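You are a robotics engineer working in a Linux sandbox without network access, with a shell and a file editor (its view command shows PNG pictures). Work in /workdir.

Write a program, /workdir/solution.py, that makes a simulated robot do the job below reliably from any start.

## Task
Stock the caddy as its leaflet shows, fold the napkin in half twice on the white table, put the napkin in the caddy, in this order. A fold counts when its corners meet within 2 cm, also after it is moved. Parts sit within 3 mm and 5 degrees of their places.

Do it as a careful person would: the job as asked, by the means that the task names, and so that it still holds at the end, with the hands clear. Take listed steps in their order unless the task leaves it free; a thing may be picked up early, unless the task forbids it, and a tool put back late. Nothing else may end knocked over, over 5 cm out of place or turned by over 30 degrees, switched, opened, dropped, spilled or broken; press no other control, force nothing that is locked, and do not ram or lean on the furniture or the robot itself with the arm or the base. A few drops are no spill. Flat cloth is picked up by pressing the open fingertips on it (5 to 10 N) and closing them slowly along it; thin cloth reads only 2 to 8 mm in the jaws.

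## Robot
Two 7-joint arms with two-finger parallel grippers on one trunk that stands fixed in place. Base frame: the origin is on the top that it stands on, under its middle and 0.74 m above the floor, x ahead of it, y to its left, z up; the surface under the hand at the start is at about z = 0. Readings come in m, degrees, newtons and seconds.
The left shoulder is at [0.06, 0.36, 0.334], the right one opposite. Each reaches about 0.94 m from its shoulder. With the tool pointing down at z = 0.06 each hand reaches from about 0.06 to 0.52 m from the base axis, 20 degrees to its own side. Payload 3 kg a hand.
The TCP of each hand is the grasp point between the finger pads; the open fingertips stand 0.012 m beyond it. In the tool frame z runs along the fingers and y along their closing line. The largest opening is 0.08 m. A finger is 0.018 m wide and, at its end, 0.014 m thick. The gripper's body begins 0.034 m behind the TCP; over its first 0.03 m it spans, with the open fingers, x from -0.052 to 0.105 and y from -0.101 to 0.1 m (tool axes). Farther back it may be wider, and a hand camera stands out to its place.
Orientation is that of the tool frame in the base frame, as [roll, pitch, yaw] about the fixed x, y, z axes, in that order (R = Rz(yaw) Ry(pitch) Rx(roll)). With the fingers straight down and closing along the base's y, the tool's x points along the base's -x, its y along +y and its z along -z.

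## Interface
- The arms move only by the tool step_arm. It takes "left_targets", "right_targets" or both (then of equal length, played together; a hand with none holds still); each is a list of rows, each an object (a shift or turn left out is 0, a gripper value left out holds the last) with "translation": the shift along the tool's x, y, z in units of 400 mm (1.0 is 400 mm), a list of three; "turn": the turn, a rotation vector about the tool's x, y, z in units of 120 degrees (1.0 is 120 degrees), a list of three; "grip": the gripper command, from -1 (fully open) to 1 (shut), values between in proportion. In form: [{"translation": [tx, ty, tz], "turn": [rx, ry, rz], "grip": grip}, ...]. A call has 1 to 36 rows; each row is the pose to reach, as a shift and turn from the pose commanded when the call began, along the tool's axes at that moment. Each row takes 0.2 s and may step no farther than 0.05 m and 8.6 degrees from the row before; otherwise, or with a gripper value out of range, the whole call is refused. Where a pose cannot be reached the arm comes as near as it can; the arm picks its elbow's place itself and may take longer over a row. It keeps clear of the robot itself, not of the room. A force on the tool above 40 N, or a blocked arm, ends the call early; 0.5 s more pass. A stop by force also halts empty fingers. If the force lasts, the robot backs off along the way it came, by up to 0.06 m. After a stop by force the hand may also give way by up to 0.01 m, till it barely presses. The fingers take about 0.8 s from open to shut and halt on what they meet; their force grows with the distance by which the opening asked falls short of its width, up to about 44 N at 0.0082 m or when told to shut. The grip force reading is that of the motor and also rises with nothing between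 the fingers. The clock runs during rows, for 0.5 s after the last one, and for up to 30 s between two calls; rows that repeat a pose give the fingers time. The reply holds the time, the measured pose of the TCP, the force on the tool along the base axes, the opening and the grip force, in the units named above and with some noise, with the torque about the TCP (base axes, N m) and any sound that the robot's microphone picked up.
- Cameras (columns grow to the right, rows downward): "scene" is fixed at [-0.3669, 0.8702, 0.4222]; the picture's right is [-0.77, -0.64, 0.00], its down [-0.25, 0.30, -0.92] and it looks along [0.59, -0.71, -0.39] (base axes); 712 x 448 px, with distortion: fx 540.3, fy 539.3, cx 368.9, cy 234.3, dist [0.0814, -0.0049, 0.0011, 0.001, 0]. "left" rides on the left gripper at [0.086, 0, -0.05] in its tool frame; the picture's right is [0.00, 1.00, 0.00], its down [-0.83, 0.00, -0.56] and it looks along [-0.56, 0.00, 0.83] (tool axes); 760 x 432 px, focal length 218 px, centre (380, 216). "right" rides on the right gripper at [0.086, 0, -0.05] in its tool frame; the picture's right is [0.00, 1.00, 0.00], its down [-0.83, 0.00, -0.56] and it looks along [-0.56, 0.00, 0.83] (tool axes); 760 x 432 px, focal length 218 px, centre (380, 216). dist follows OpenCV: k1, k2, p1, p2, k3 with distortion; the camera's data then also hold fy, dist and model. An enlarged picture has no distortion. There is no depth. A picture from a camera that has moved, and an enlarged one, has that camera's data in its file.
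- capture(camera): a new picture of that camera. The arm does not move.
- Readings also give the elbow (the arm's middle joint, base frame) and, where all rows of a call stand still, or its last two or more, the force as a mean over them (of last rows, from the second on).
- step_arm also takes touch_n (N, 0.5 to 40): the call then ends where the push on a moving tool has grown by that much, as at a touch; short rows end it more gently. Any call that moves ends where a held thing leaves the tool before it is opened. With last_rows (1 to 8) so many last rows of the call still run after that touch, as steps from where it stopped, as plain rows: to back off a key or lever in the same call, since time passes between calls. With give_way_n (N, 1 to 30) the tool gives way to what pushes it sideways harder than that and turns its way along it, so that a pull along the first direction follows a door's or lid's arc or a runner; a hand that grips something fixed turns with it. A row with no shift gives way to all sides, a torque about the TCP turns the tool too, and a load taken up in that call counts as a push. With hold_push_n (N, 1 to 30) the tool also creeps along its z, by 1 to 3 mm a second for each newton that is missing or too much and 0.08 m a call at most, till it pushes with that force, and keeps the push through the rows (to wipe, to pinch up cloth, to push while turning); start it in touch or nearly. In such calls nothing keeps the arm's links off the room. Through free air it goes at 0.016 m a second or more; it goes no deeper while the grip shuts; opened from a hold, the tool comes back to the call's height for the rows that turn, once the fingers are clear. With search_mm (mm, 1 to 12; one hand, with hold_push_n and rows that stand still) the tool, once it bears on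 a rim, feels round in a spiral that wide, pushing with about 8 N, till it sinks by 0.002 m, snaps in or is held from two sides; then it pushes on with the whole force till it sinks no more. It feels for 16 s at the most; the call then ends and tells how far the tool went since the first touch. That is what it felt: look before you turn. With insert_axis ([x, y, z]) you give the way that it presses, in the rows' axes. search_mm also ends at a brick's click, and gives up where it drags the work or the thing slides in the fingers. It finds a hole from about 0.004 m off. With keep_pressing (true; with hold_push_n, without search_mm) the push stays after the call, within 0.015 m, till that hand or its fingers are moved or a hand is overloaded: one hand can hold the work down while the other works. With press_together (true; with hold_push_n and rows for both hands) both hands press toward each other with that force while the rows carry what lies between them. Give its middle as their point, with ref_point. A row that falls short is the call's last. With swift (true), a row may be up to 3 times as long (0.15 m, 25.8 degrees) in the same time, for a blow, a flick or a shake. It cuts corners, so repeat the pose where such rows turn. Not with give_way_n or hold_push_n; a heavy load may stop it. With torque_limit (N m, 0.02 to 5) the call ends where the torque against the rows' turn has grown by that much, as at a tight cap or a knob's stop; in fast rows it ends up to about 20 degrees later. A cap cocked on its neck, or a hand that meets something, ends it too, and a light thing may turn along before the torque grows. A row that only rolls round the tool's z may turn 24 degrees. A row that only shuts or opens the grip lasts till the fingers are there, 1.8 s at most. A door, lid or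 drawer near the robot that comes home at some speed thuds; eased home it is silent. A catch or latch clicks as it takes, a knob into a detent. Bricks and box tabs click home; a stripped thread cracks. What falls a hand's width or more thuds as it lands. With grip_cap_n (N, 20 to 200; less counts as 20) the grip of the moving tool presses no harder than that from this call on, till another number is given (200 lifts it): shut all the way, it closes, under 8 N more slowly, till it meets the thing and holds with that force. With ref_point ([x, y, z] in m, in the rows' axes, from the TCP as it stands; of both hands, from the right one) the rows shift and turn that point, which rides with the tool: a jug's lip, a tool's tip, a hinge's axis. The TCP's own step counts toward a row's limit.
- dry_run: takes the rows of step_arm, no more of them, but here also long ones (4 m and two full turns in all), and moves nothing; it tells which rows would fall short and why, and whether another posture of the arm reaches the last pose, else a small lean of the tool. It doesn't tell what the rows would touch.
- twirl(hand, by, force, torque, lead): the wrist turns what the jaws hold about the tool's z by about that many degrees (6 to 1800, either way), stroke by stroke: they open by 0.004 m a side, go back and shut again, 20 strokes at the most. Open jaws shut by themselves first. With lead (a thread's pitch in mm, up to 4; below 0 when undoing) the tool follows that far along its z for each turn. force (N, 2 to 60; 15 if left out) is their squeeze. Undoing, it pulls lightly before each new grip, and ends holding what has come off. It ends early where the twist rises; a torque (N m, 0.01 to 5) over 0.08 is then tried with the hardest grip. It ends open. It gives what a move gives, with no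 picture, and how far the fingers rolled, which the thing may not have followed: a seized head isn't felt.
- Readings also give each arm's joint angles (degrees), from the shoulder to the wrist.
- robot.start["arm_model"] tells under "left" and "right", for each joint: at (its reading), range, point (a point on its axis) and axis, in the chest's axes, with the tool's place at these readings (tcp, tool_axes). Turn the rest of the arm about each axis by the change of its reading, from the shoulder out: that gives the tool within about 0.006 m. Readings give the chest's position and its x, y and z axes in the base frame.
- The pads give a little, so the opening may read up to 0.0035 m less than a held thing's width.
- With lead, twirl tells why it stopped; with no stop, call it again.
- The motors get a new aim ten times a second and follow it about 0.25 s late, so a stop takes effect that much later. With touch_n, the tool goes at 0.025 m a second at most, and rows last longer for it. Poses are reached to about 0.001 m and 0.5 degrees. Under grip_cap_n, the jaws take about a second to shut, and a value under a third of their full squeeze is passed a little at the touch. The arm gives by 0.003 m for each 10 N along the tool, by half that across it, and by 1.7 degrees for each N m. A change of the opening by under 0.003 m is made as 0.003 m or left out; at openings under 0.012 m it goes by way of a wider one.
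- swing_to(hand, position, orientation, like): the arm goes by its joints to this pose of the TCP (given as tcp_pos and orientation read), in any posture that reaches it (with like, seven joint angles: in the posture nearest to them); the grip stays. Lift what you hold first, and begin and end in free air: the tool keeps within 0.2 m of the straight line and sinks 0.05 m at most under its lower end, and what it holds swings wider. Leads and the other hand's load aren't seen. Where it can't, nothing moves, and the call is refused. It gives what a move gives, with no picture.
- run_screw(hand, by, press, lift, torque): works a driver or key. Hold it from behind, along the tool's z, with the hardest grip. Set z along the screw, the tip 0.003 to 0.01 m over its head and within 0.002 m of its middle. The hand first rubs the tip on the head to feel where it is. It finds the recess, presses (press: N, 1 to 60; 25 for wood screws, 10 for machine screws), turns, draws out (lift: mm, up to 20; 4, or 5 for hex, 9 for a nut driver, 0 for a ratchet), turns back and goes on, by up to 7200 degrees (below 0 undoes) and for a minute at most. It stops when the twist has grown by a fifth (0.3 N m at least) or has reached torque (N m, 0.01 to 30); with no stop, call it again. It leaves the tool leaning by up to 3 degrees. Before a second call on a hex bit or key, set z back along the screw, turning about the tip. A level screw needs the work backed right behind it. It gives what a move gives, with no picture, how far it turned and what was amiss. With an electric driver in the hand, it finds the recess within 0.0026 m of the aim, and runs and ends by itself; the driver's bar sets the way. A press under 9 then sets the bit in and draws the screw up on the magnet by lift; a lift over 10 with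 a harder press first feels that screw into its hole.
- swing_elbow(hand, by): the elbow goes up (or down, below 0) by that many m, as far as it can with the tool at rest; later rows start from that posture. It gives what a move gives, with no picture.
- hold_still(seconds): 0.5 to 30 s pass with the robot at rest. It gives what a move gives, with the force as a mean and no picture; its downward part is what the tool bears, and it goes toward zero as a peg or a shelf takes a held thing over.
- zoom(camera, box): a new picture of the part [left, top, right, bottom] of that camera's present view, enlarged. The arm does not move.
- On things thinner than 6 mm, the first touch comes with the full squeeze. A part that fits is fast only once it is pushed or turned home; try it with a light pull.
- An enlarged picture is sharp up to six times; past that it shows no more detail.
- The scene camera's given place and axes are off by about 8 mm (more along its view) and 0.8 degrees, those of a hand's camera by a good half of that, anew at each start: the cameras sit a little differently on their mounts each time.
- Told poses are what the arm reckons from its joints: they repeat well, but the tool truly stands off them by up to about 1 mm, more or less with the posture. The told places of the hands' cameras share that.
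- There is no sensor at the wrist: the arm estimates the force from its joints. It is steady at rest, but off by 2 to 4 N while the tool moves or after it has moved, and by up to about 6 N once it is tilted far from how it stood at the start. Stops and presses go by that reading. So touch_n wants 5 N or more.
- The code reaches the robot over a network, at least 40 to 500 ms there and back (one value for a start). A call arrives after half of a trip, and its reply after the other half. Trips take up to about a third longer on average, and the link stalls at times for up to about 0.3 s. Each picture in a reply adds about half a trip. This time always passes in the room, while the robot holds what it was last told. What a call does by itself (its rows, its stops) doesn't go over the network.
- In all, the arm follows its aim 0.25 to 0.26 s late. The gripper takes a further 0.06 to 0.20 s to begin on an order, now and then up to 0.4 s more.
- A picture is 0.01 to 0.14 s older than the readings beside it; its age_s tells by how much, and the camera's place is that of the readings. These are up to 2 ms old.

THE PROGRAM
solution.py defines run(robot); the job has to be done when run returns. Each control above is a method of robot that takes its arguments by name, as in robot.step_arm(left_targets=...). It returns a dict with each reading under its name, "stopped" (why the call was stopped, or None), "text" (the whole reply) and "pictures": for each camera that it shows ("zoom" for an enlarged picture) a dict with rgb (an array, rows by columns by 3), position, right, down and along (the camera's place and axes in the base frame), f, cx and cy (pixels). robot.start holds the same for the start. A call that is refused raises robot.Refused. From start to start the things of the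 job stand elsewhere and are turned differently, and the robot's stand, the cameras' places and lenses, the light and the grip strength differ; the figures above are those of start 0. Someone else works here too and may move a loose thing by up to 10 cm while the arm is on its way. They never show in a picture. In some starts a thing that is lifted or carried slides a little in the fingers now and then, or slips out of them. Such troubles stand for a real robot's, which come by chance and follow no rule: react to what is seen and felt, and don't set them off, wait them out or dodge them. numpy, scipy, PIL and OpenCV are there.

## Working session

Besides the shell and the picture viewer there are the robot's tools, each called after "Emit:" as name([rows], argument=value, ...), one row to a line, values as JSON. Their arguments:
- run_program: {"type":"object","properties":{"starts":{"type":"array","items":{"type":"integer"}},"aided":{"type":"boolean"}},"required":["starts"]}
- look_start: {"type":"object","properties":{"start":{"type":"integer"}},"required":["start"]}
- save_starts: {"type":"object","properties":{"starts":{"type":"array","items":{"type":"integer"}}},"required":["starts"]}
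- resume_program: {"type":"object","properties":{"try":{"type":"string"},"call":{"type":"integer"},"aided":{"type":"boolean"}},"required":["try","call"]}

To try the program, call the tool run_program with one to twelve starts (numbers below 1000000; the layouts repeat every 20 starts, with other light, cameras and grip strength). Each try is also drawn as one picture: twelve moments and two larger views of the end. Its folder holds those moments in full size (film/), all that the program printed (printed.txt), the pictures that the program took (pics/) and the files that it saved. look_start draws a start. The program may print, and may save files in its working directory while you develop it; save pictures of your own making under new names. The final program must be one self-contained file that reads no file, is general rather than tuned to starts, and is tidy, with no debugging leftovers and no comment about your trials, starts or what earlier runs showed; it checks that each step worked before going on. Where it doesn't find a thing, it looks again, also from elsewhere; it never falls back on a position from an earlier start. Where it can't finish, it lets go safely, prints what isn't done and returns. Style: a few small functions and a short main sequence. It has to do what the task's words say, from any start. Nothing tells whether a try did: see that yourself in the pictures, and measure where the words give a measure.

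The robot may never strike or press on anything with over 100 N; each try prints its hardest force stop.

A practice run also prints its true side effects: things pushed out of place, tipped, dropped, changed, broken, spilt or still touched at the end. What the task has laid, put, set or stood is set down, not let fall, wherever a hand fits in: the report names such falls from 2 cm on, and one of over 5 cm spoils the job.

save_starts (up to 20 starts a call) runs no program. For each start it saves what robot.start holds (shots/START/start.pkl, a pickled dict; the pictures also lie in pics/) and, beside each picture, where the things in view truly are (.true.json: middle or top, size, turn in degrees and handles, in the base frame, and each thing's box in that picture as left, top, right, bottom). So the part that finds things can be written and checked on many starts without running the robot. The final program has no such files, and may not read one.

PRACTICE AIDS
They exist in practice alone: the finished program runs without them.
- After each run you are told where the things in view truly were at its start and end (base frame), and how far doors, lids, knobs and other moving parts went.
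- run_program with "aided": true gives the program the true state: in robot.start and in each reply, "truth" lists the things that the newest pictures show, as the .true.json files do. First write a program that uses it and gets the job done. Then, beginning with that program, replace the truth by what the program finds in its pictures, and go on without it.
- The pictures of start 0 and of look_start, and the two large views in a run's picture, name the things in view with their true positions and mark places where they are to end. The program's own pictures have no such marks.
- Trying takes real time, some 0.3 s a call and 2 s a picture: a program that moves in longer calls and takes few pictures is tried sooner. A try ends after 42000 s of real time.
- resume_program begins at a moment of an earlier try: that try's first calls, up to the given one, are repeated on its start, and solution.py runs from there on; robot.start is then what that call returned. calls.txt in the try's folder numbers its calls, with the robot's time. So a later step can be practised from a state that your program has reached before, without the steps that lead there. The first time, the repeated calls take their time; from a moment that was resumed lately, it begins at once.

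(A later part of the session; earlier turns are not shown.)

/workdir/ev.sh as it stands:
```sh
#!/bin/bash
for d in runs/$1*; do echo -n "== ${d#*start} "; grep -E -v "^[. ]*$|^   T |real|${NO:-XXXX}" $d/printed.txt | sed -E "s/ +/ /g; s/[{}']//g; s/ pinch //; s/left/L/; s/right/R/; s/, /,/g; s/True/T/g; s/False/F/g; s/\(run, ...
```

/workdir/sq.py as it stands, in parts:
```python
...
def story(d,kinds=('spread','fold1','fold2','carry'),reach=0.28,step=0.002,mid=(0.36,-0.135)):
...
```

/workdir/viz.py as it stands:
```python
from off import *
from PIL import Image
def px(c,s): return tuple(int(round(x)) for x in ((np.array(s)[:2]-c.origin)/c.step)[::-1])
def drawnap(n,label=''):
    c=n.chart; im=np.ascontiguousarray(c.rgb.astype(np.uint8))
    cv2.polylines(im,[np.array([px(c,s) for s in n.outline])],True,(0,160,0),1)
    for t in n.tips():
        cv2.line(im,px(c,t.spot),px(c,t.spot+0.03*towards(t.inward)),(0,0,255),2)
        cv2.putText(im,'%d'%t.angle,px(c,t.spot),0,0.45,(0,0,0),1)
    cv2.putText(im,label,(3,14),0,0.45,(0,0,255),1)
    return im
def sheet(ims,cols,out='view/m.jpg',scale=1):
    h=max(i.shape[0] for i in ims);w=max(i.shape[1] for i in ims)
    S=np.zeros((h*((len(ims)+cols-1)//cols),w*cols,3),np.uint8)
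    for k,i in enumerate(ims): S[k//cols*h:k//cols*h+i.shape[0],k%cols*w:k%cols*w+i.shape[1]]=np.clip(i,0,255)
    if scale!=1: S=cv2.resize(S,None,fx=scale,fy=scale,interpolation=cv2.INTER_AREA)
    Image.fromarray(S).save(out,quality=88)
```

Emit:
run_program(starts=[1,2,3,5,6,9,14,15], aided=true)

```text
start 1: the program ran to its end; ended at 309 s after 145 calls; force stops 0; side effects: none; picture: runs/057_start1/film.png
truly, at the start (base frame, m): white salt shaker middle [0.402, -0.447, 0.04], turned 90.0 degrees; black pepper shaker middle [0.402, -0.52, 0.04], turned 90.0 degrees; hot sauce bottle middle [0.402, -0.593, 0.064], turned -90.0 degrees; honey pot middle [0.328, -0.56, 0.031], turned 90.0 degrees; honey pot lid middle [0.328, -0.48, 0.021], turned 90.0 degrees; steel shaker cap middle [0.254, -0.447, 0.014], turned 90.0 degrees; steel shaker cap middle [0.254, -0.52, 0.014], turned 90.0 degrees; black sauce cap middle [0.254, -0.593, 0.015], turned 90.0 degrees; napkin middle [0.411, -0.239, 0.024], its own corners [[0.364, -0.354, 0.004], [0.411, -0.261, 0.001], [0.502, -0.132, 0.001], [0.342, -0.228, 0.006]], 22% lying open; white table top [0.365, -0.085, 0.0], turned -90.0 degrees; caddy top [0.328, -0.52, 0.006], turned -90.0 degrees; wooden table caddy middle [0.357, -0.52, 0.011], turned -90.0 degrees; leaflet middle [0.632, 0.268, 0.133], turned -95.0 degrees
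truly, at the end (base frame, m): white salt shaker middle [0.402, -0.447, 0.04], turned 90.0 degrees; black pepper shaker middle [0.402, -0.52, 0.04], turned 90.0 degrees; hot sauce bottle middle [0.402, -0.593, 0.064], turned -90.0 degrees; honey pot middle [0.328, -0.56, 0.031], turned 90.0 degrees; honey pot lid middle [0.328, -0.48, 0.021], turned 90.0 degrees; steel shaker cap middle [0.254, -0.447, 0.014], turned 90.0 degrees; steel shaker cap middle [0.254, -0.52, 0.014], turned 90.0 degrees; black sauce cap middle [0.254, -0.593, 0.015], turned 90.0 degrees; napkin middle [0.431, -0.171, 0.005], its own corners [[0.478, -0.063, 0.001], [0.436, -0.057, 0.001], [0.418, -0.064, 0.001], [0.426, -0.069, 0.01]], 29% lying open; white table top [0.365, -0.085, 0.0], turned -90.0 degrees; caddy top [0.328, -0.52, 0.006], turned -90.0 degrees; blue shorts middle [0.334, 0.352, 0.04], its own corners (two of the hem, then the upper outer ends) [[0.391, 0.168, 0.034], [0.407, 0.186, 0.042], [0.487, 0.3, 0.033], [0.487, 0.289, 0.042]], the middle of its top edge [0.495, 0.48, 0.048], 33% lying open; folded beige shorts middle [0.346, 0.325, 0.024], turned -89.0 degrees; folded grey shorts middle [0.338, 0.322, 0.008], turned -91.0 degrees; leaflet middle [0.632, 0.268, 0.133], turned -95.0 degrees; wooden table caddy middle [0.357, -0.52, 0.011], turned -90.0 degrees

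start 2: the program ran to its end; ended at 278 s after 113 calls; force stops 0; side effects: none; picture: runs/057_start2/film.png
truly, at the start (base frame, m): white salt shaker middle [0.402, -0.447, 0.04], turned 90.0 degrees; black pepper shaker middle [0.402, -0.52, 0.04], turned 90.0 degrees; hot sauce bottle middle [0.402, -0.593, 0.064], turned -90.0 degrees; honey pot middle [0.328, -0.56, 0.031], turned 90.0 degrees; honey pot lid middle [0.328, -0.48, 0.021], turned 90.0 degrees; steel shaker cap middle [0.254, -0.447, 0.014], turned 90.0 degrees; steel shaker cap middle [0.254, -0.52, 0.014], turned 90.0 degrees; black sauce cap middle [0.254, -0.593, 0.015], turned 90.0 degrees; napkin middle [0.411, -0.239, 0.024], its own corners [[0.364, -0.354, 0.004], [0.411, -0.261, 0.001], [0.502, -0.132, 0.001], [0.342, -0.228, 0.006]], 22% lying open; white table top [0.365, -0.085, 0.0], turned -90.0 degrees; caddy top [0.328, -0.52, 0.006], turned -90.0 degrees; wooden table caddy middle [0.357, -0.52, 0.011], turned -90.0 degrees; leaflet middle [0.632, 0.228, 0.133], turned -94.0 degrees
truly, at the end (base frame, m): white salt shaker middle [0.402, -0.447, 0.04], turned 90.0 degrees; black pepper shaker middle [0.402, -0.52, 0.04], turned 90.0 degrees; hot sauce bottle middle [0.402, -0.593, 0.064], turned -90.0 degrees; honey pot middle [0.328, -0.56, 0.031], turned 90.0 degrees; honey pot lid middle [0.328, -0.48, 0.021], turned 90.0 degrees; steel shaker cap middle [0.254, -0.447, 0.014], turned 90.0 degrees; steel shaker cap middle [0.254, -0.52, 0.014], turned 90.0 degrees; black sauce cap middle [0.254, -0.593, 0.015], turned 90.0 degrees; napkin middle [0.346, -0.174, 0.008], its own corners [[0.429, 0.008, 0.005], [0.178, -0.131, 0.007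], [0.328, -0.27, 0.002], [0.521, -0.298, 0.001]], 69% lying open; white table top [0.365, -0.085, 0.0], turned -90.0 degrees; caddy top [0.328, -0.52, 0.006], turned -90.0 degrees; blue shorts middle [0.334, 0.352, 0.04], its own corners (two of the hem, then the upper outer ends) [[0.391, 0.168, 0.034], [0.407, 0.186, 0.042], [0.487, 0.3, 0.033], [0.487, 0.289, 0.042]], the middle of its top edge [0.495, 0.48, 0.048], 33% lying open; folded beige shorts middle [0.346, 0.325, 0.024], turned -89.0 degrees; folded grey shorts middle [0.338, 0.322, 0.008], turned -91.0 degrees; leaflet middle [0.632, 0.228, 0.133], turned -94.0 degrees; wooden table caddy middle [0.357, -0.52, 0.011], turned -90.0 degrees

start 3: the program ran to its end; ended at 298 s after 118 calls; force stops 0; side effects: none; picture: runs/057_start3/film.png
truly, at the start (base frame, m): white salt shaker middle [0.402, -0.447, 0.04], turned 90.0 degrees; black pepper shaker middle [0.402, -0.52, 0.04], turned 90.0 degrees; hot sauce bottle middle [0.402, -0.593, 0.064], turned -90.0 degrees; honey pot middle [0.328, -0.56, 0.031], turned 90.0 degrees; honey pot lid middle [0.328, -0.48, 0.021], turned 90.0 degrees; steel shaker cap middle [0.254, -0.447, 0.014], turned 90.0 degrees; steel shaker cap middle [0.254, -0.52, 0.014], turned 90.0 degrees; black sauce cap middle [0.254, -0.593, 0.015], turned 90.0 degrees; napkin middle [0.411, -0.239, 0.024], its own corners [[0.363, -0.354, 0.004], [0.411, -0.261, 0.001], [0.502, -0.132, 0.001], [0.342, -0.228, 0.006]], 22% lying open; white table top [0.365, -0.085, 0.0], turned -90.0 degrees; caddy top [0.328, -0.52, 0.006], turned -90.0 degrees; wooden table caddy middle [0.357, -0.52, 0.011], turned -90.0 degrees; leaflet middle [0.643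, 0.222, 0.133], turned -90.0 degrees
truly, at the end (base frame, m): white salt shaker middle [0.402, -0.447, 0.04], turned 90.0 degrees; black pepper shaker middle [0.402, -0.52, 0.04], turned 90.0 degrees; hot sauce bottle middle [0.402, -0.593, 0.064], turned -90.0 degrees; honey pot middle [0.328, -0.56, 0.031], turned 90.0 degrees; honey pot lid middle [0.328, -0.48, 0.021], turned 90.0 degrees; steel shaker cap middle [0.254, -0.447, 0.014], turned 90.0 degrees; steel shaker cap middle [0.254, -0.52, 0.014], turned 90.0 degrees; black sauce cap middle [0.254, -0.593, 0.015], turned 90.0 degrees; napkin middle [0.393, -0.143, 0.001], its own corners [[0.617, -0.168, 0.003], [0.417, -0.341, 0.009], [0.208, -0.087, 0.007], [0.416, 0.083, 0.006]], 89% lying open; white table top [0.365, -0.085, 0.0], turned -90.0 degrees; caddy top [0.328, -0.52, 0.006], turned -90.0 degrees; blue shorts middle [0.334, 0.352, 0.04], its own corners (two of the hem, then the upper outer ends) [[0.391, 0.168, 0.034], [0.407, 0.186, 0.042], [0.487, 0.3, 0.033], [0.487, 0.289, 0.042]], the middle of its top edge [0.495, 0.479, 0.048], 33% lying open; folded beige shorts middle [0.346, 0.325, 0.024], turned -89.0 degrees; folded grey shorts middle [0.338, 0.322, 0.008], turned -91.0 degrees; leaflet middle [0.643, 0.222, 0.133], turned -90.0 degrees; wooden table caddy middle [0.357, -0.52, 0.011], turned -90.0 degrees

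start 5: the program ran to its end; ended at 383 s after 175 calls; force stops 0; side effects: none; picture: runs/057_start5/film.png
truly, at the start (base frame, m): white salt shaker middle [0.402, -0.447, 0.04], turned 90.0 degrees; black pepper shaker middle [0.402, -0.52, 0.04], turned 90.0 degrees; hot sauce bottle middle [0.402, -0.593, 0.064], turned -90.0 degrees; honey pot middle [0.328, -0.56, 0.031], turned 90.0 degrees; honey pot lid middle [0.328, -0.48, 0.021], turned 90.0 degrees; steel shaker cap middle [0.254, -0.447, 0.014], turned 90.0 degrees; steel shaker cap middle [0.254, -0.52, 0.014], turned 90.0 degrees; black sauce cap middle [0.254, -0.593, 0.015], turned 90.0 degrees; napkin middle [0.411, -0.239, 0.024], its own corners [[0.364, -0.354, 0.004], [0.411, -0.261, 0.001], [0.502, -0.132, 0.001], [0.342, -0.228, 0.006]], 22% lying open; white table top [0.365, -0.085, 0.0], turned -90.0 degrees; caddy top [0.328, -0.52, 0.006], turned -90.0 degrees; wooden table caddy middle [0.357, -0.52, 0.011], turned -90.0 degrees; leaflet middle [0.651, 0.173, 0.133], turned -89.0 degrees
truly, at the end (base frame, m): white salt shaker middle [0.402, -0.447, 0.04], turned 90.0 degrees; black pepper shaker middle [0.402, -0.52, 0.04], turned 90.0 degrees; hot sauce bottle middle [0.402, -0.593, 0.064], turned -90.0 degrees; honey pot middle [0.328, -0.56, 0.031], turned 90.0 degrees; honey pot lid middle [0.328, -0.48, 0.021], turned 90.0 degrees; steel shaker cap middle [0.254, -0.447, 0.014], turned 90.0 degrees; steel shaker cap middle [0.254, -0.52, 0.014], turned 90.0 degrees; black sauce cap middle [0.254, -0.593, 0.015], turned 90.0 degrees; napkin middle [0.326, -0.227, 0.009], its own corners [[0.237, -0.107, 0.001], [0.383, -0.265, 0.001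], [0.519, -0.301, 0.001], [0.323, -0.104, 0.007]], 49% lying open; white table top [0.365, -0.085, 0.0], turned -90.0 degrees; caddy top [0.328, -0.52, 0.006], turned -90.0 degrees; blue shorts middle [0.334, 0.352, 0.04], its own corners (two of the hem, then the upper outer ends) [[0.391, 0.168, 0.034], [0.407, 0.186, 0.042], [0.487, 0.3, 0.033], [0.487, 0.289, 0.042]], the middle of its top edge [0.495, 0.48, 0.048], 33% lying open; folded beige shorts middle [0.346, 0.325, 0.024], turned -89.0 degrees; folded grey shorts middle [0.338, 0.322, 0.008], turned -91.0 degrees; leaflet middle [0.651, 0.173, 0.133], turned -89.0 degrees; wooden table caddy middle [0.357, -0.52, 0.011], turned -90.0 degrees

start 6: the program ran to its end; ended at 326 s after 149 calls; force stops 0; side effects: none; picture: runs/057_start6/film.png
truly, at the start (base frame, m): white salt shaker middle [0.402, -0.447, 0.04], turned 90.0 degrees; black pepper shaker middle [0.402, -0.52, 0.04], turned 90.0 degrees; hot sauce bottle middle [0.402, -0.593, 0.064], turned -90.0 degrees; honey pot middle [0.328, -0.56, 0.031], turned 90.0 degrees; honey pot lid middle [0.328, -0.48, 0.021], turned 90.0 degrees; steel shaker cap middle [0.254, -0.447, 0.014], turned 90.0 degrees; steel shaker cap middle [0.254, -0.52, 0.014], turned 90.0 degrees; black sauce cap middle [0.254, -0.593, 0.015], turned 90.0 degrees; napkin middle [0.411, -0.239, 0.024], its own corners [[0.364, -0.354, 0.004], [0.411, -0.261, 0.001], [0.502, -0.132, 0.001], [0.342, -0.228, 0.006]], 22% lying open; white table top [0.365, -0.085, 0.0], turned -90.0 degrees; caddy top [0.328, -0.52, 0.006], turned -90.0 degrees; wooden table caddy middle [0.357, -0.52, 0.011], turned -90.0 degrees; leaflet middle [0.67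, 0.295, 0.133], turned -87.0 degrees
truly, at the end (base frame, m): white salt shaker middle [0.402, -0.447, 0.04], turned 90.0 degrees; black pepper shaker middle [0.402, -0.52, 0.04], turned 90.0 degrees; hot sauce bottle middle [0.402, -0.593, 0.064], turned -90.0 degrees; honey pot middle [0.328, -0.56, 0.031], turned 90.0 degrees; honey pot lid middle [0.328, -0.48, 0.021], turned 90.0 degrees; steel shaker cap middle [0.254, -0.447, 0.014], turned 90.0 degrees; steel shaker cap middle [0.254, -0.52, 0.014], turned 90.0 degrees; black sauce cap middle [0.254, -0.593, 0.015], turned 90.0 degrees; napkin middle [0.329, -0.24, 0.016], its own corners [[0.225, -0.137, 0.01], [0.412, -0.346, 0.001], [0.377, -0.208, 0.01], [0.329, -0.093, 0.004]], 22% lying open; white table top [0.365, -0.085, 0.0], turned -90.0 degrees; caddy top [0.328, -0.52, 0.006], turned -90.0 degrees; blue shorts middle [0.334, 0.352, 0.04], its own corners (two of the hem, then the upper outer ends) [[0.391, 0.168, 0.034], [0.407, 0.186, 0.042], [0.487, 0.3, 0.033], [0.487, 0.289, 0.042]], the middle of its top edge [0.495, 0.48, 0.048], 33% lying open; folded beige shorts middle [0.346, 0.325, 0.024], turned -89.0 degrees; folded grey shorts middle [0.338, 0.322, 0.008], turned -91.0 degrees; leaflet middle [0.67, 0.295, 0.133], turned -87.0 degrees; wooden table caddy middle [0.357, -0.52, 0.011], turned -90.0 degrees

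start 9: the program ran to its end; ended at 400 s after 168 calls; force stops 0; side effects: none; picture: runs/057_start9/film.png
truly, at the start (base frame, m): white salt shaker middle [0.402, -0.447, 0.04], turned 90.0 degrees; black pepper shaker middle [0.402, -0.52, 0.04], turned 90.0 degrees; hot sauce bottle middle [0.402, -0.593, 0.064], turned -90.0 degrees; honey pot middle [0.328, -0.56, 0.031], turned 90.0 degrees; honey pot lid middle [0.328, -0.48, 0.021], turned 90.0 degrees; steel shaker cap middle [0.254, -0.447, 0.014], turned 90.0 degrees; steel shaker cap middle [0.254, -0.52, 0.014], turned 90.0 degrees; napkin middle [0.411, -0.239, 0.024], its own corners [[0.364, -0.354, 0.004], [0.411, -0.261, 0.001], [0.502, -0.132, 0.001], [0.342, -0.228, 0.006]], 22% lying open; white table top [0.365, -0.085, 0.0], turned -90.0 degrees; caddy top [0.328, -0.52, 0.006], turned -90.0 degrees; wooden table caddy middle [0.357, -0.52, 0.011], turned -90.0 degrees; leaflet middle [0.626, 0.28, 0.133], turned -89.0 degrees
truly, at the end (base frame, m): white salt shaker middle [0.402, -0.447, 0.04], turned 90.0 degrees; black pepper shaker middle [0.402, -0.52, 0.04], turned 90.0 degrees; hot sauce bottle middle [0.402, -0.593, 0.064], turned -90.0 degrees; honey pot middle [0.328, -0.56, 0.031], turned 90.0 degrees; honey pot lid middle [0.328, -0.48, 0.021], turned 90.0 degrees; steel shaker cap middle [0.254, -0.447, 0.014], turned 90.0 degrees; steel shaker cap middle [0.254, -0.52, 0.014], turned 90.0 degrees; black sauce cap middle [0.254, -0.593, 0.015], turned 90.0 degrees; napkin middle [0.365, -0.261, 0.013], its own corners [[0.487, -0.221, 0.001], [0.423, -0.296, 0.017], [0.277, -0.145, 0.002], [0.451, -0.322, 0.038]], 28% lying open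; white table top [0.365, -0.085, 0.0], turned -90.0 degrees; caddy top [0.328, -0.52, 0.006], turned -90.0 degrees; wooden table caddy middle [0.357, -0.52, 0.011], turned -90.0 degrees

start 14: the program ran to its end; ended at 250 s after 163 calls; force stops 0; side effects: none; picture: runs/057_start14/film.png
truly, at the start (base frame, m): white salt shaker middle [0.402, -0.447, 0.04], turned 90.0 degrees; black pepper shaker middle [0.402, -0.52, 0.04], turned 90.0 degrees; hot sauce bottle middle [0.402, -0.593, 0.064], turned -90.0 degrees; honey pot middle [0.328, -0.56, 0.031], turned 90.0 degrees; honey pot lid middle [0.328, -0.48, 0.021], turned 90.0 degrees; steel shaker cap middle [0.254, -0.447, 0.014], turned 90.0 degrees; steel shaker cap middle [0.254, -0.52, 0.014], turned 90.0 degrees; black sauce cap middle [0.254, -0.593, 0.015], turned 90.0 degrees; napkin middle [0.411, -0.239, 0.024], its own corners [[0.363, -0.354, 0.004], [0.411, -0.261, 0.001], [0.502, -0.132, 0.001], [0.342, -0.228, 0.006]], 22% lying open; white table top [0.365, -0.085, 0.0], turned -90.0 degrees; caddy top [0.328, -0.52, 0.006], turned -90.0 degrees; wooden table caddy middle [0.357, -0.52, 0.011], turned -90.0 degrees; leaflet middle [0.644, 0.239, 0.133], turned -94.0 degrees
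truly, at the end (base frame, m): white salt shaker middle [0.477, -0.434, 0.04], turned 91.0 degrees; black pepper shaker middle [0.478, -0.49, 0.04], turned 90.0 degrees; hot sauce bottle middle [0.477, -0.549, 0.064], turned -90.0 degrees; honey pot middle [0.477, -0.607, 0.031], turned 102.0 degrees; steel shaker cap middle [0.425, -0.477, 0.014], turned 161.0 degrees; black sauce cap middle [0.254, -0.593, 0.015], turned 90.0 degrees; napkin middle [0.411, -0.239, 0.024], its own corners [[0.363, -0.354, 0.004], [0.411, -0.261, 0.001], [0.502, -0.132, 0.001], [0.342, -0.228, 0.006]], 22% lying open; wooden table caddy middle [0.357, -0.52, 0.011], turned -90.0 degrees; blue shorts middle [0.334, 0.352, 0.04], its own corners (two of the hem, then the upper outer ends) [[0.391, 0.168, 0.034], [0.407, 0.186, 0.042], [0.487, 0.3, 0.033], [0.487, 0.289, 0.042]], the middle of its top edge [0.495, 0.479, 0.048], 33% lying open; folded beige shorts middle [0.346, 0.325, 0.024], turned -89.0 degrees; folded grey shorts middle [0.338, 0.322, 0.008], turned -91.0 degrees; leaflet middle [0.644, 0.239, 0.133], turned -94.0 degrees

start 15: the program ran to its end; ended at 588 s after 314 calls; force stops 0; side effects: none; picture: runs/057_start15/film.png
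truly, at the start (base frame, m): white salt shaker middle [0.402, -0.447, 0.04], turned 90.0 degrees; black pepper shaker middle [0.402, -0.52, 0.04], turned 90.0 degrees; hot sauce bottle middle [0.402, -0.593, 0.064], turned -90.0 degrees; honey pot middle [0.328, -0.56, 0.031], turned 90.0 degrees; honey pot lid middle [0.328, -0.48, 0.021], turned 90.0 degrees; steel shaker cap middle [0.254, -0.447, 0.014], turned 90.0 degrees; steel shaker cap middle [0.254, -0.52, 0.014], turned 90.0 degrees; black sauce cap middle [0.254, -0.593, 0.015], turned 90.0 degrees; napkin middle [0.411, -0.239, 0.024], its own corners [[0.364, -0.354, 0.004], [0.411, -0.261, 0.001], [0.502, -0.132, 0.001], [0.342, -0.228, 0.006]], 22% lying open; white table top [0.365, -0.085, 0.0], turned -90.0 degrees; caddy top [0.328, -0.52, 0.006], turned -90.0 degrees; wooden table caddy middle [0.357, -0.52, 0.011], turned -90.0 degrees; leaflet middle [0.673, 0.241, 0.133], turned -88.0 degrees; folded beige shorts middle [0.346, 0.325, 0.024], turned -89.0 degrees; blue shorts middle [0.334, 0.352, 0.04], its own corners (two of the hem, then the upper outer ends) [[0.391, 0.168, 0.034], [0.407, 0.186, 0.042], [0.487, 0.3, 0.033], [0.487, 0.289, 0.042]], the middle of its top edge [0.495, 0.48, 0.048], 33% lying open; folded grey shorts middle [0.338, 0.322, 0.008], turned -91.0 degrees
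truly, at the end (base frame, m): white salt shaker middle [0.478, -0.432, 0.04], turned 93.0 degrees; black pepper shaker middle [0.478, -0.491, 0.04], turned 91.0 degrees; hot sauce bottle middle [0.477, -0.549, 0.064], turned -89.0 degrees; honey pot middle [0.478, -0.606, 0.031], turned 91.0 degrees; honey pot lid middle [0.478, -0.606, 0.065], turned 89.0 degrees; steel shaker cap middle [0.478, -0.432, 0.072], turned 90.0 degrees; steel shaker cap middle [0.478, -0.491, 0.072], turned 90.0 degrees; black sauce cap middle [0.477, -0.549, 0.115], turned 91.0 degrees; napkin middle [0.4, -0.179, 0.01], its own corners [[0.369, -0.124, 0.001], [0.433, -0.088, 0.001], [0.426, -0.055, 0.001], [0.339, -0.078, 0.001]], 30% lying open; white table top [0.365, -0.085, 0.0], turned -90.0 degrees; caddy top [0.329, -0.52, 0.006], turned -90.0 degrees; blue shorts middle [0.334, 0.352, 0.04], its own corners (two of the hem, then the upper outer ends) [[0.391, 0.168, 0.034], [0.407, 0.186, 0.042], [0.487, 0.3, 0.033], [0.487, 0.289, 0.042]], the middle of its top edge [0.495, 0.48, 0.048], 33% lying open; folded beige shorts middle [0.346, 0.325, 0.024], turned -89.0 degrees; folded grey shorts middle [0.338, 0.322, 0.008], turned -91.0 degrees; leaflet middle [0.673, 0.241, 0.133], turned -88.0 degrees; wooden table caddy middle [0.358, -0.52, 0.011], turned -90.0 degrees
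```

```bash
cd /workdir; X=2200 NO='search|sighted|lowered|shaker|bottle|pot|cap |MOUNT|landed|crease|both' ./ev.sh 057
```

```text
== 1  A0.21;(L,[51,-67],-155,0,0.0021,24) 19; A0.32; reshut [(R,0.009,12.8)]; reshut [(R,0.0072,15.9)]; reshut [(R,0.003,9.0)];(R,[51,-7],44,0,0.0027,10) 72; taut 0.336 [-4,6]; A0.33;(R,[-56,-154],54,19,0.0024,24) 98; taut 0.287 [-3,4]; A0.42;(R,[27,-104],7,0,0.0021,23) 125; taut 0.284 [-3,5]; A0.76;(R,[85,-174],-45,0,0.0021,24) (L,[61,116],-45,0,0.0021,24) 157; taut 0.309 [-3,5]; A0.90;(R,[131,-153],-49,0,0.0021,24) (L,[127,142],-49,0,0.0021,24) 186; taut 0.303 [-2,4]; A0.90; shape [295,331,294,328] [1,3,1,1] 9 dg 8; skew -1.2; ironed [[157,-181],[-111,-190],[-101,127],[164,149]] [ 1 5 29 12] 0.029; [[-0.6,-4.5,7.0],[-0.5,6.4,8.6]]; A0.87; shape [288,327,292,319] [1,1,2,3] 12 dg -30; skew 4.2;(R,[-6,-167],-49,0,0.0021,24) (L,[6,127],-47,0,0.0021,24) 234; A0.50; fold1 [[73,-182],[70,-184],[67,150],[74,148]] [1 1 1 8] 0.018; GAPS 01: 4,23: 9; shape [165,337,162,324] [1,4,8,4] 11 dg -11; reshut [(L,0.0117,0.5)];(L,[53,-19],39,33,0.0024,24) 273; hem [[108,-135],[87,-163],[77,127],[80,127]] [1 1 1 7] 0.027; reshut [(R,0.0108,24.0)]; reshut [(R,0.0108,22.2)]; reshut [(R,0.0105,22.7)];(R,[-73,-15],38,0,0.0084,24) 287; hang [[113,-7],[93,3],[68,6],[68,14]] [51 32 31 35] 0.203; A0.28; fold2 [[121,-8],[93,24],[75,30],[78,21]] [ 1 1 1 10] 0.03; GAPS 01: 42,02: 60,03: 53,12: 19,13: 18,23: 13; shape [168,170,210,170] [12,6,34,6] 26 dg -13;! napkin does not lie straight; A0.28;EXC RuntimeError(no spread) [(main,1177),(spread,992)];

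== 14 TROUBLE a move ended early: stopped in row 9 (R hand): the held thing L the tool;! fingers met something beside the pepper cap;! fingers met something beside the pepper cap;! fingers met something beside the pepper cap;EXC Trouble(the fingers met something beside the pepper cap) [(main,1173),(stock_caddy,612),(take,556)];

== 15 TROUBLE a move ended early: stopped in row 5 (R hand): the held thing L the tool; A0.21;(L,[52,-69],-154,0,0.002,24) 276; A0.38; reshut [(R,0.0047,6.4)];(R,[125,60],12,0,0.0031,24) 314; taut 0.264 [-7,5]; A0.34;(R,[-24,-172],74,7,0.0023,24) 343; taut 0.402 [-6,4]; A0.43;(R,[39,-47],11,0,0.002,24) 373; taut 0.296 [-2,2]; A0.74;(R,[114,-157],-38,0,0.002,24) (L,[51,127],-38,0,0.002,24) 407; taut 0.310 [-5,4]; A0.89;(R,[126,-154],-50,0,0.002,24) (L,[128,141],-50,0,0.002,24) 438; taut 0.306 [-3,1]; A0.89; shape [294,328,293,327] [2,5,1,5] 13 dg 13;(R,[131,-168],-50,0,0.002,24) (L,[127,125],-50,0,0.002,24) 468; taut 0.302 [-5,3]; A0.90; shape [295,330,295,330] [1,2,3,2] 4 dg -9; skew 1.1; ironed [[-99,-175],[172,-185],[154,146],[-113,153]] [9 1 1 9] 0.009; [[3.0,0.0,9.4],[-1.5,-0.4,7.5]]; A0.85; shape [288,317,287,322] [4,2,3,1] 8 dg 27; skew -3.5;(R,[-9,-156],-51,4,0.002,24) (L,[-23,135],-52,0,0.002,24) 516; A0.50; fold1 [[71,-181],[75,-189],[74,146],[69,149]] [1 1 1 1] 0.019; GAPS 01: 8,23: 6; shape [160,336,164,323] [2,7,6,2] 13 dg 9;(L,[51,-25],42,33,0.002,24) 556; hem [[72,-177],[84,-169],[89,116],[74,135]] [1 1 1 1] 0.022; reshut [(R,0.0027,7.8)];(R,[-75,-27],42,0,0.002,25) 566; hang [[-14,-47],[54,3],[80,-2],[5,46]] [ 1 36 34 1] 0.204; A0.29; fold2 [[-1,15],[71,2],[87,32],[5,70]] [1 1 1 1] 0.034; GAPS 01: 73,02: 89,03: 54,12: 33,13: 94,23: 89; shape [155,207,194,186] [13,1,44,5] 36 dg -6;! napkin does not lie straight; A0.29;EXC RuntimeError(no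 spread) [(main,1177),(spread,992)];

== 2  A0.21;(L,[51,-66],-155,0,0.0022,25) 22; A0.36;(R,[19,17],88,10,0.0018,25) 49; taut 0.337 [-2,7]; A0.69; A0.68;(L,[102,17],-105,0,0.0018,25) 90; A0.74;(R,[106,-4],-28,0,0.0022,25) 110; taut 0.339 [-5,6]; A0.49;(R,[-3,-164],23,0,0.0022,25) 140; taut 0.371 [-5,5]; A0.37; reshut [(R,0.0122,1.2)]; reshut [(R,0.0036,7.3)];(R,[-59,-91],-15,27,0.0032,21) 179; taut 0.268 [-2,4]; A0.36; reshut [(L,0.0065,5.3)];(L,[-120,95],-123,0,0.005,25) 224; A0.53;(R,[84,15],78,0,0.0022,24) 252; taut 0.326 [-2,3]; A0.74; A0.71;EXC RuntimeError(no spread) [(main,1177),(spread,992)];

== 3  A0.21;(L,[50,-67],-155,0,0.0018,44) 21; A0.38;(R,[20,68],19,6,0.0018,44) 50; taut 0.241 [-4,5]; A0.65; A0.62;(L,[71,34],-83,0,0.0,24) 93;! napkin is not between the fingers; A0.62;(L,[98,-165],-230,0,0.0021,44) 121; A0.44;(R,[119,38],139,0,0.0021,45) 146; taut 0.267 [-6,3]; A0.51;(R,[57,-77],43,0,0.0016,44) 180;TROUBLE a move ended early: out of reach; A0.37;(L,[-88,-117],-89,0,0.0021,44) 210; A0.34;(R,[74,35],77,0,0.0021,44) 238; taut 0.350 [-6,5]; A0.64; A0.63;(R,[0,-199],-72,0,0.0018,44) (L,[106,48],-72,0,0.0018,44) 279; taut 0.308 [-5,4]; A0.89;EXC RuntimeError(no spread) [(main,1177),(spread,992)];

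== 5  A0.21; reshut [(L,0.0023,4.3)];(L,[51,-68],-155,0,0.002,34) 26; A0.33;(R,[45,-51],60,0,0.0,31) 51;! napkin is not between the fingers; A0.33;(L,[88,-91],-15,0,0.002,40) 76; A0.37;(R,[48,10],73,0,0.002,40) 102; taut 0.341 [-4,3]; A0.61; A0.59;(L,[93,3],-126,0,0.0,28) 140;! napkin is not between the fingers; A0.61;(L,[-55,106],-74,0,0.002,40) 162; A0.56;(R,[119,41],-1,0,0.0018,40) 179; taut 0.292 [-7,4]; A0.56; A0.59;(L,[63,-35],15,0,0.002,40) 217; A0.41;! napkin cannot be handled where it lies; A0.36; reshut [(L,0.007,16.5)]; reshut [(L,0.0014,0.1)];(L,[144,118],-67,0,0.0,31) 258;! napkin is not between the fingers; A0.38;(L,[9,271],-42,33,0.002,40) 278; A0.31;(R,[55,-17],-26,0,0.002,40) 306; taut 0.381 [-3,4]; A0.26;(R,[-74,-126],51,27,0.0018,41) 334; taut 0.283 [-4,6]; A0.34;(R,[-12,-90],36,10,0.0022,40) 362; taut 0.289 [-5,3]; A0.51;EXC RuntimeError(no spread) [(main,1177),(spread,992)];

== 6  A0.21;(L,[50,-67],-155,0,0.002,41) 20; A0.35; reshut [(R,0.0038,5.6)];(R,[51,28],95,0,0.0034,33) 51; taut 0.299 [-7,6]; A0.31;(R,[-23,-166],36,4,0.0018,41) 78; taut 0.350 [-6,5]; A0.53;(R,[80,-106],29,0,0.0019,41) 105; taut 0.310 [-5,5]; A0.57;(R,[19,-179],-47,0,0.002,41) (L,[4,69],-47,0,0.0021,41) 140; taut 0.294 [-5,4]; A0.79;TROUBLE swing_to was refused: it found no way there; nothing moved; A0.80;(L,[-133,125],-171,0,0.0022,41) 176; A0.46;(R,[130,42],15,-1,0.002,41) 194; taut 0.377 [-7,5]; A0.30;(R,[-36,-100],50,17,0.0022,41) 221; taut 0.274 [-6,4]; A0.30;(R,[-109,-125],19,31,0.0036,41) 248; taut 0.264 [-6,7]; A0.31;(L,[-53,-18],-117,0,0.0021,41) 281; A0.21;(R,[101,64],60,0,0.0029,41) 305; taut 0.231 [-7,4]; A0.24;! napkin cannot be handled where it lies; A0.23;EXC RuntimeError(no spread) [(main,1177),(spread,992)];

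== 9  A0.21;(L,[52,-68],-155,0,0.002,42) 22; A0.39;(R,[-3,-34],44,11,0.0018,42) 50; taut 0.426 [-4,6]; A0.35; reshut [(R,0.0044,7.3)];(R,[3,-49],3,9,0.0033,26) 89; taut 0.291 [-2,2]; A0.35;(R,[20,-139],81,0,0.0018,42) 116; taut 0.352 [-3,6]; A0.35;(L,[30,-119],-139,0,0.002,42) 150; A0.35;(R,[117,34],11,0,0.002,42) 176; taut 0.282 [-6,6]; A0.39;(R,[-69,-115],-18,26,0.002,42) 204; taut 0.296 [-4,5]; A0.51;(R,[-6,-100],39,7,0.002,42) 231; taut 0.279 [-3,6]; A0.36; reshut [(L,0.0086,24.0)]; reshut [(L,0.0077,19.8)];(L,[-109,-149],-69,0,0.0018,42) 277; A0.33; reshut [(R,0.0099,42.1)]; reshut [(R,0.009,42.6)]; reshut [(R,0.0088,37.7)];(R,[44,60],4,0,0.0022,26) 312; taut 0.268 [-4,6]; A0.52; reshut [(R,0.0064,0.8)]; reshut [(R,0.0035,11.9)];(R,[-42,-132],18,13,0.0029,42) 347; taut 0.268 [-4,6]; A0.37; reshut [(R,0.0068,17.1)];(R,[-45,-122],-30,21,0.0033,18) 385; taut 0.258 [-4,5];EXC RuntimeError(cap) [(main,1177),(spread,988),(stand_back,890),(swing,216),(_dbg,1096)];
```

```bash
cd /workdir
cat > t3.py <<'E'
from sq import *
import sys
rows=[]
for s in sys.argv[2:]:
    ims=story(f'runs/{sys.argv[1]}_start{s}'); rows+=[cv2.resize(i,(195,195),interpolation=cv2.INTER_AREA) for i in ims]
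    while len(rows)%10: rows.append(rows[0]*0+255)
cv2.imwrite('view/m.jpg',np.vstack([np.hstack(rows[i:i+10]) for i in range(0,len(rows),10)])[...,::-1])
E
rm -f view/m.jpg; python3 t3.py 057 1 2 3 5
```

```text
(no output)
```

View /workdir/view/m.jpg

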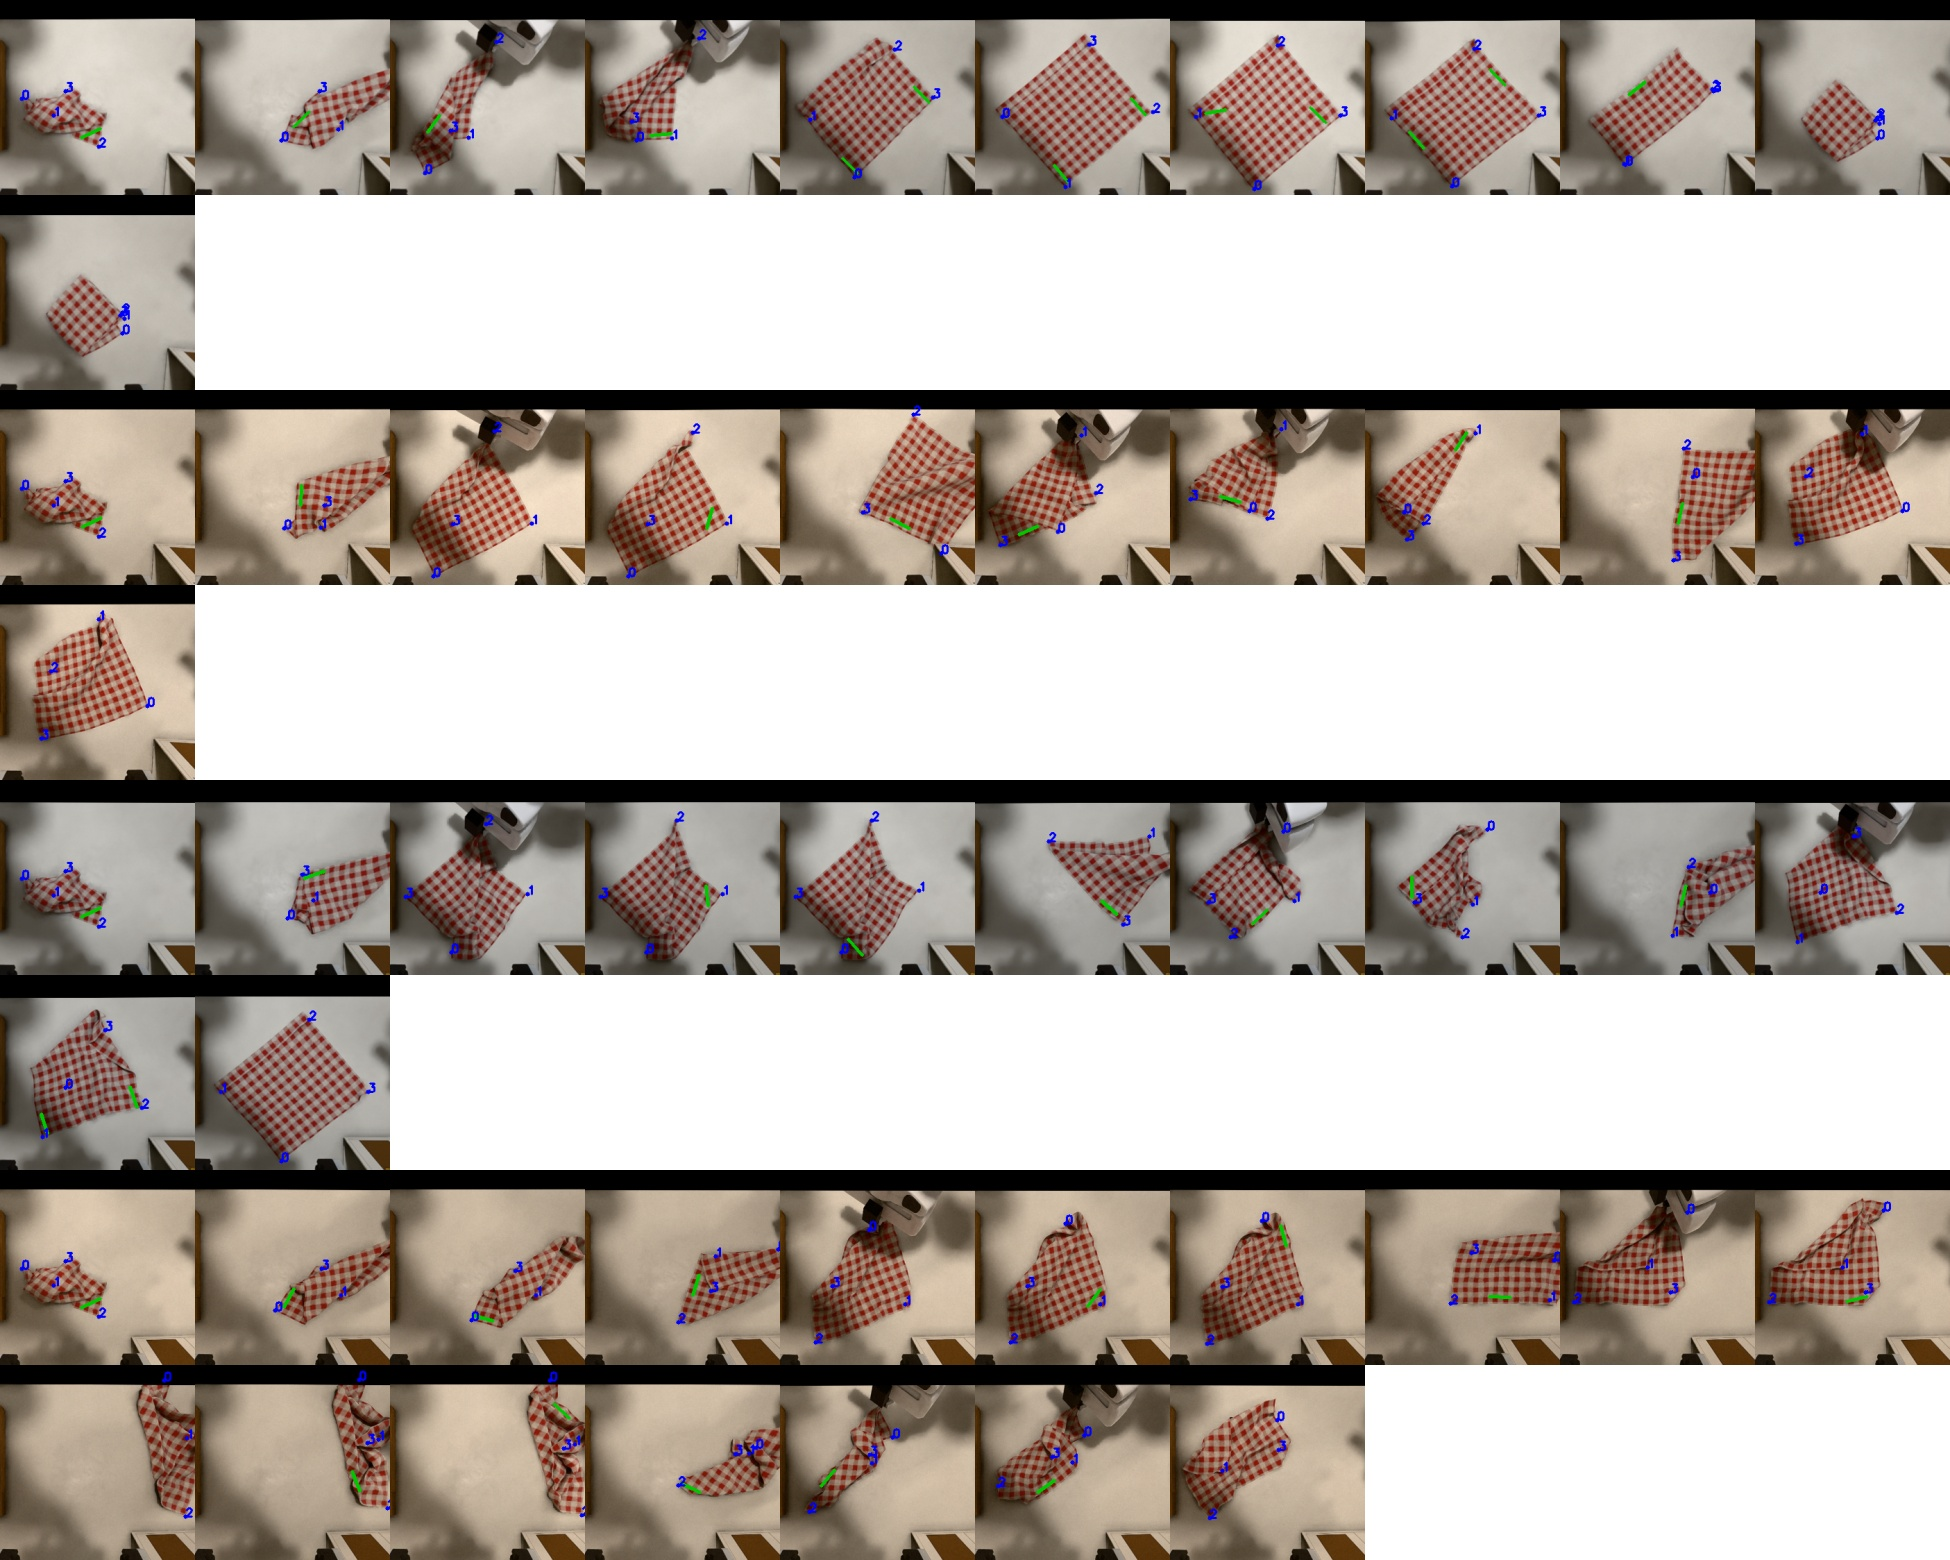

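```bash
cd /workdir; rm -f view/m.jpg; python3 t3.py 057 6 9 15
```

```text
(no output)
```

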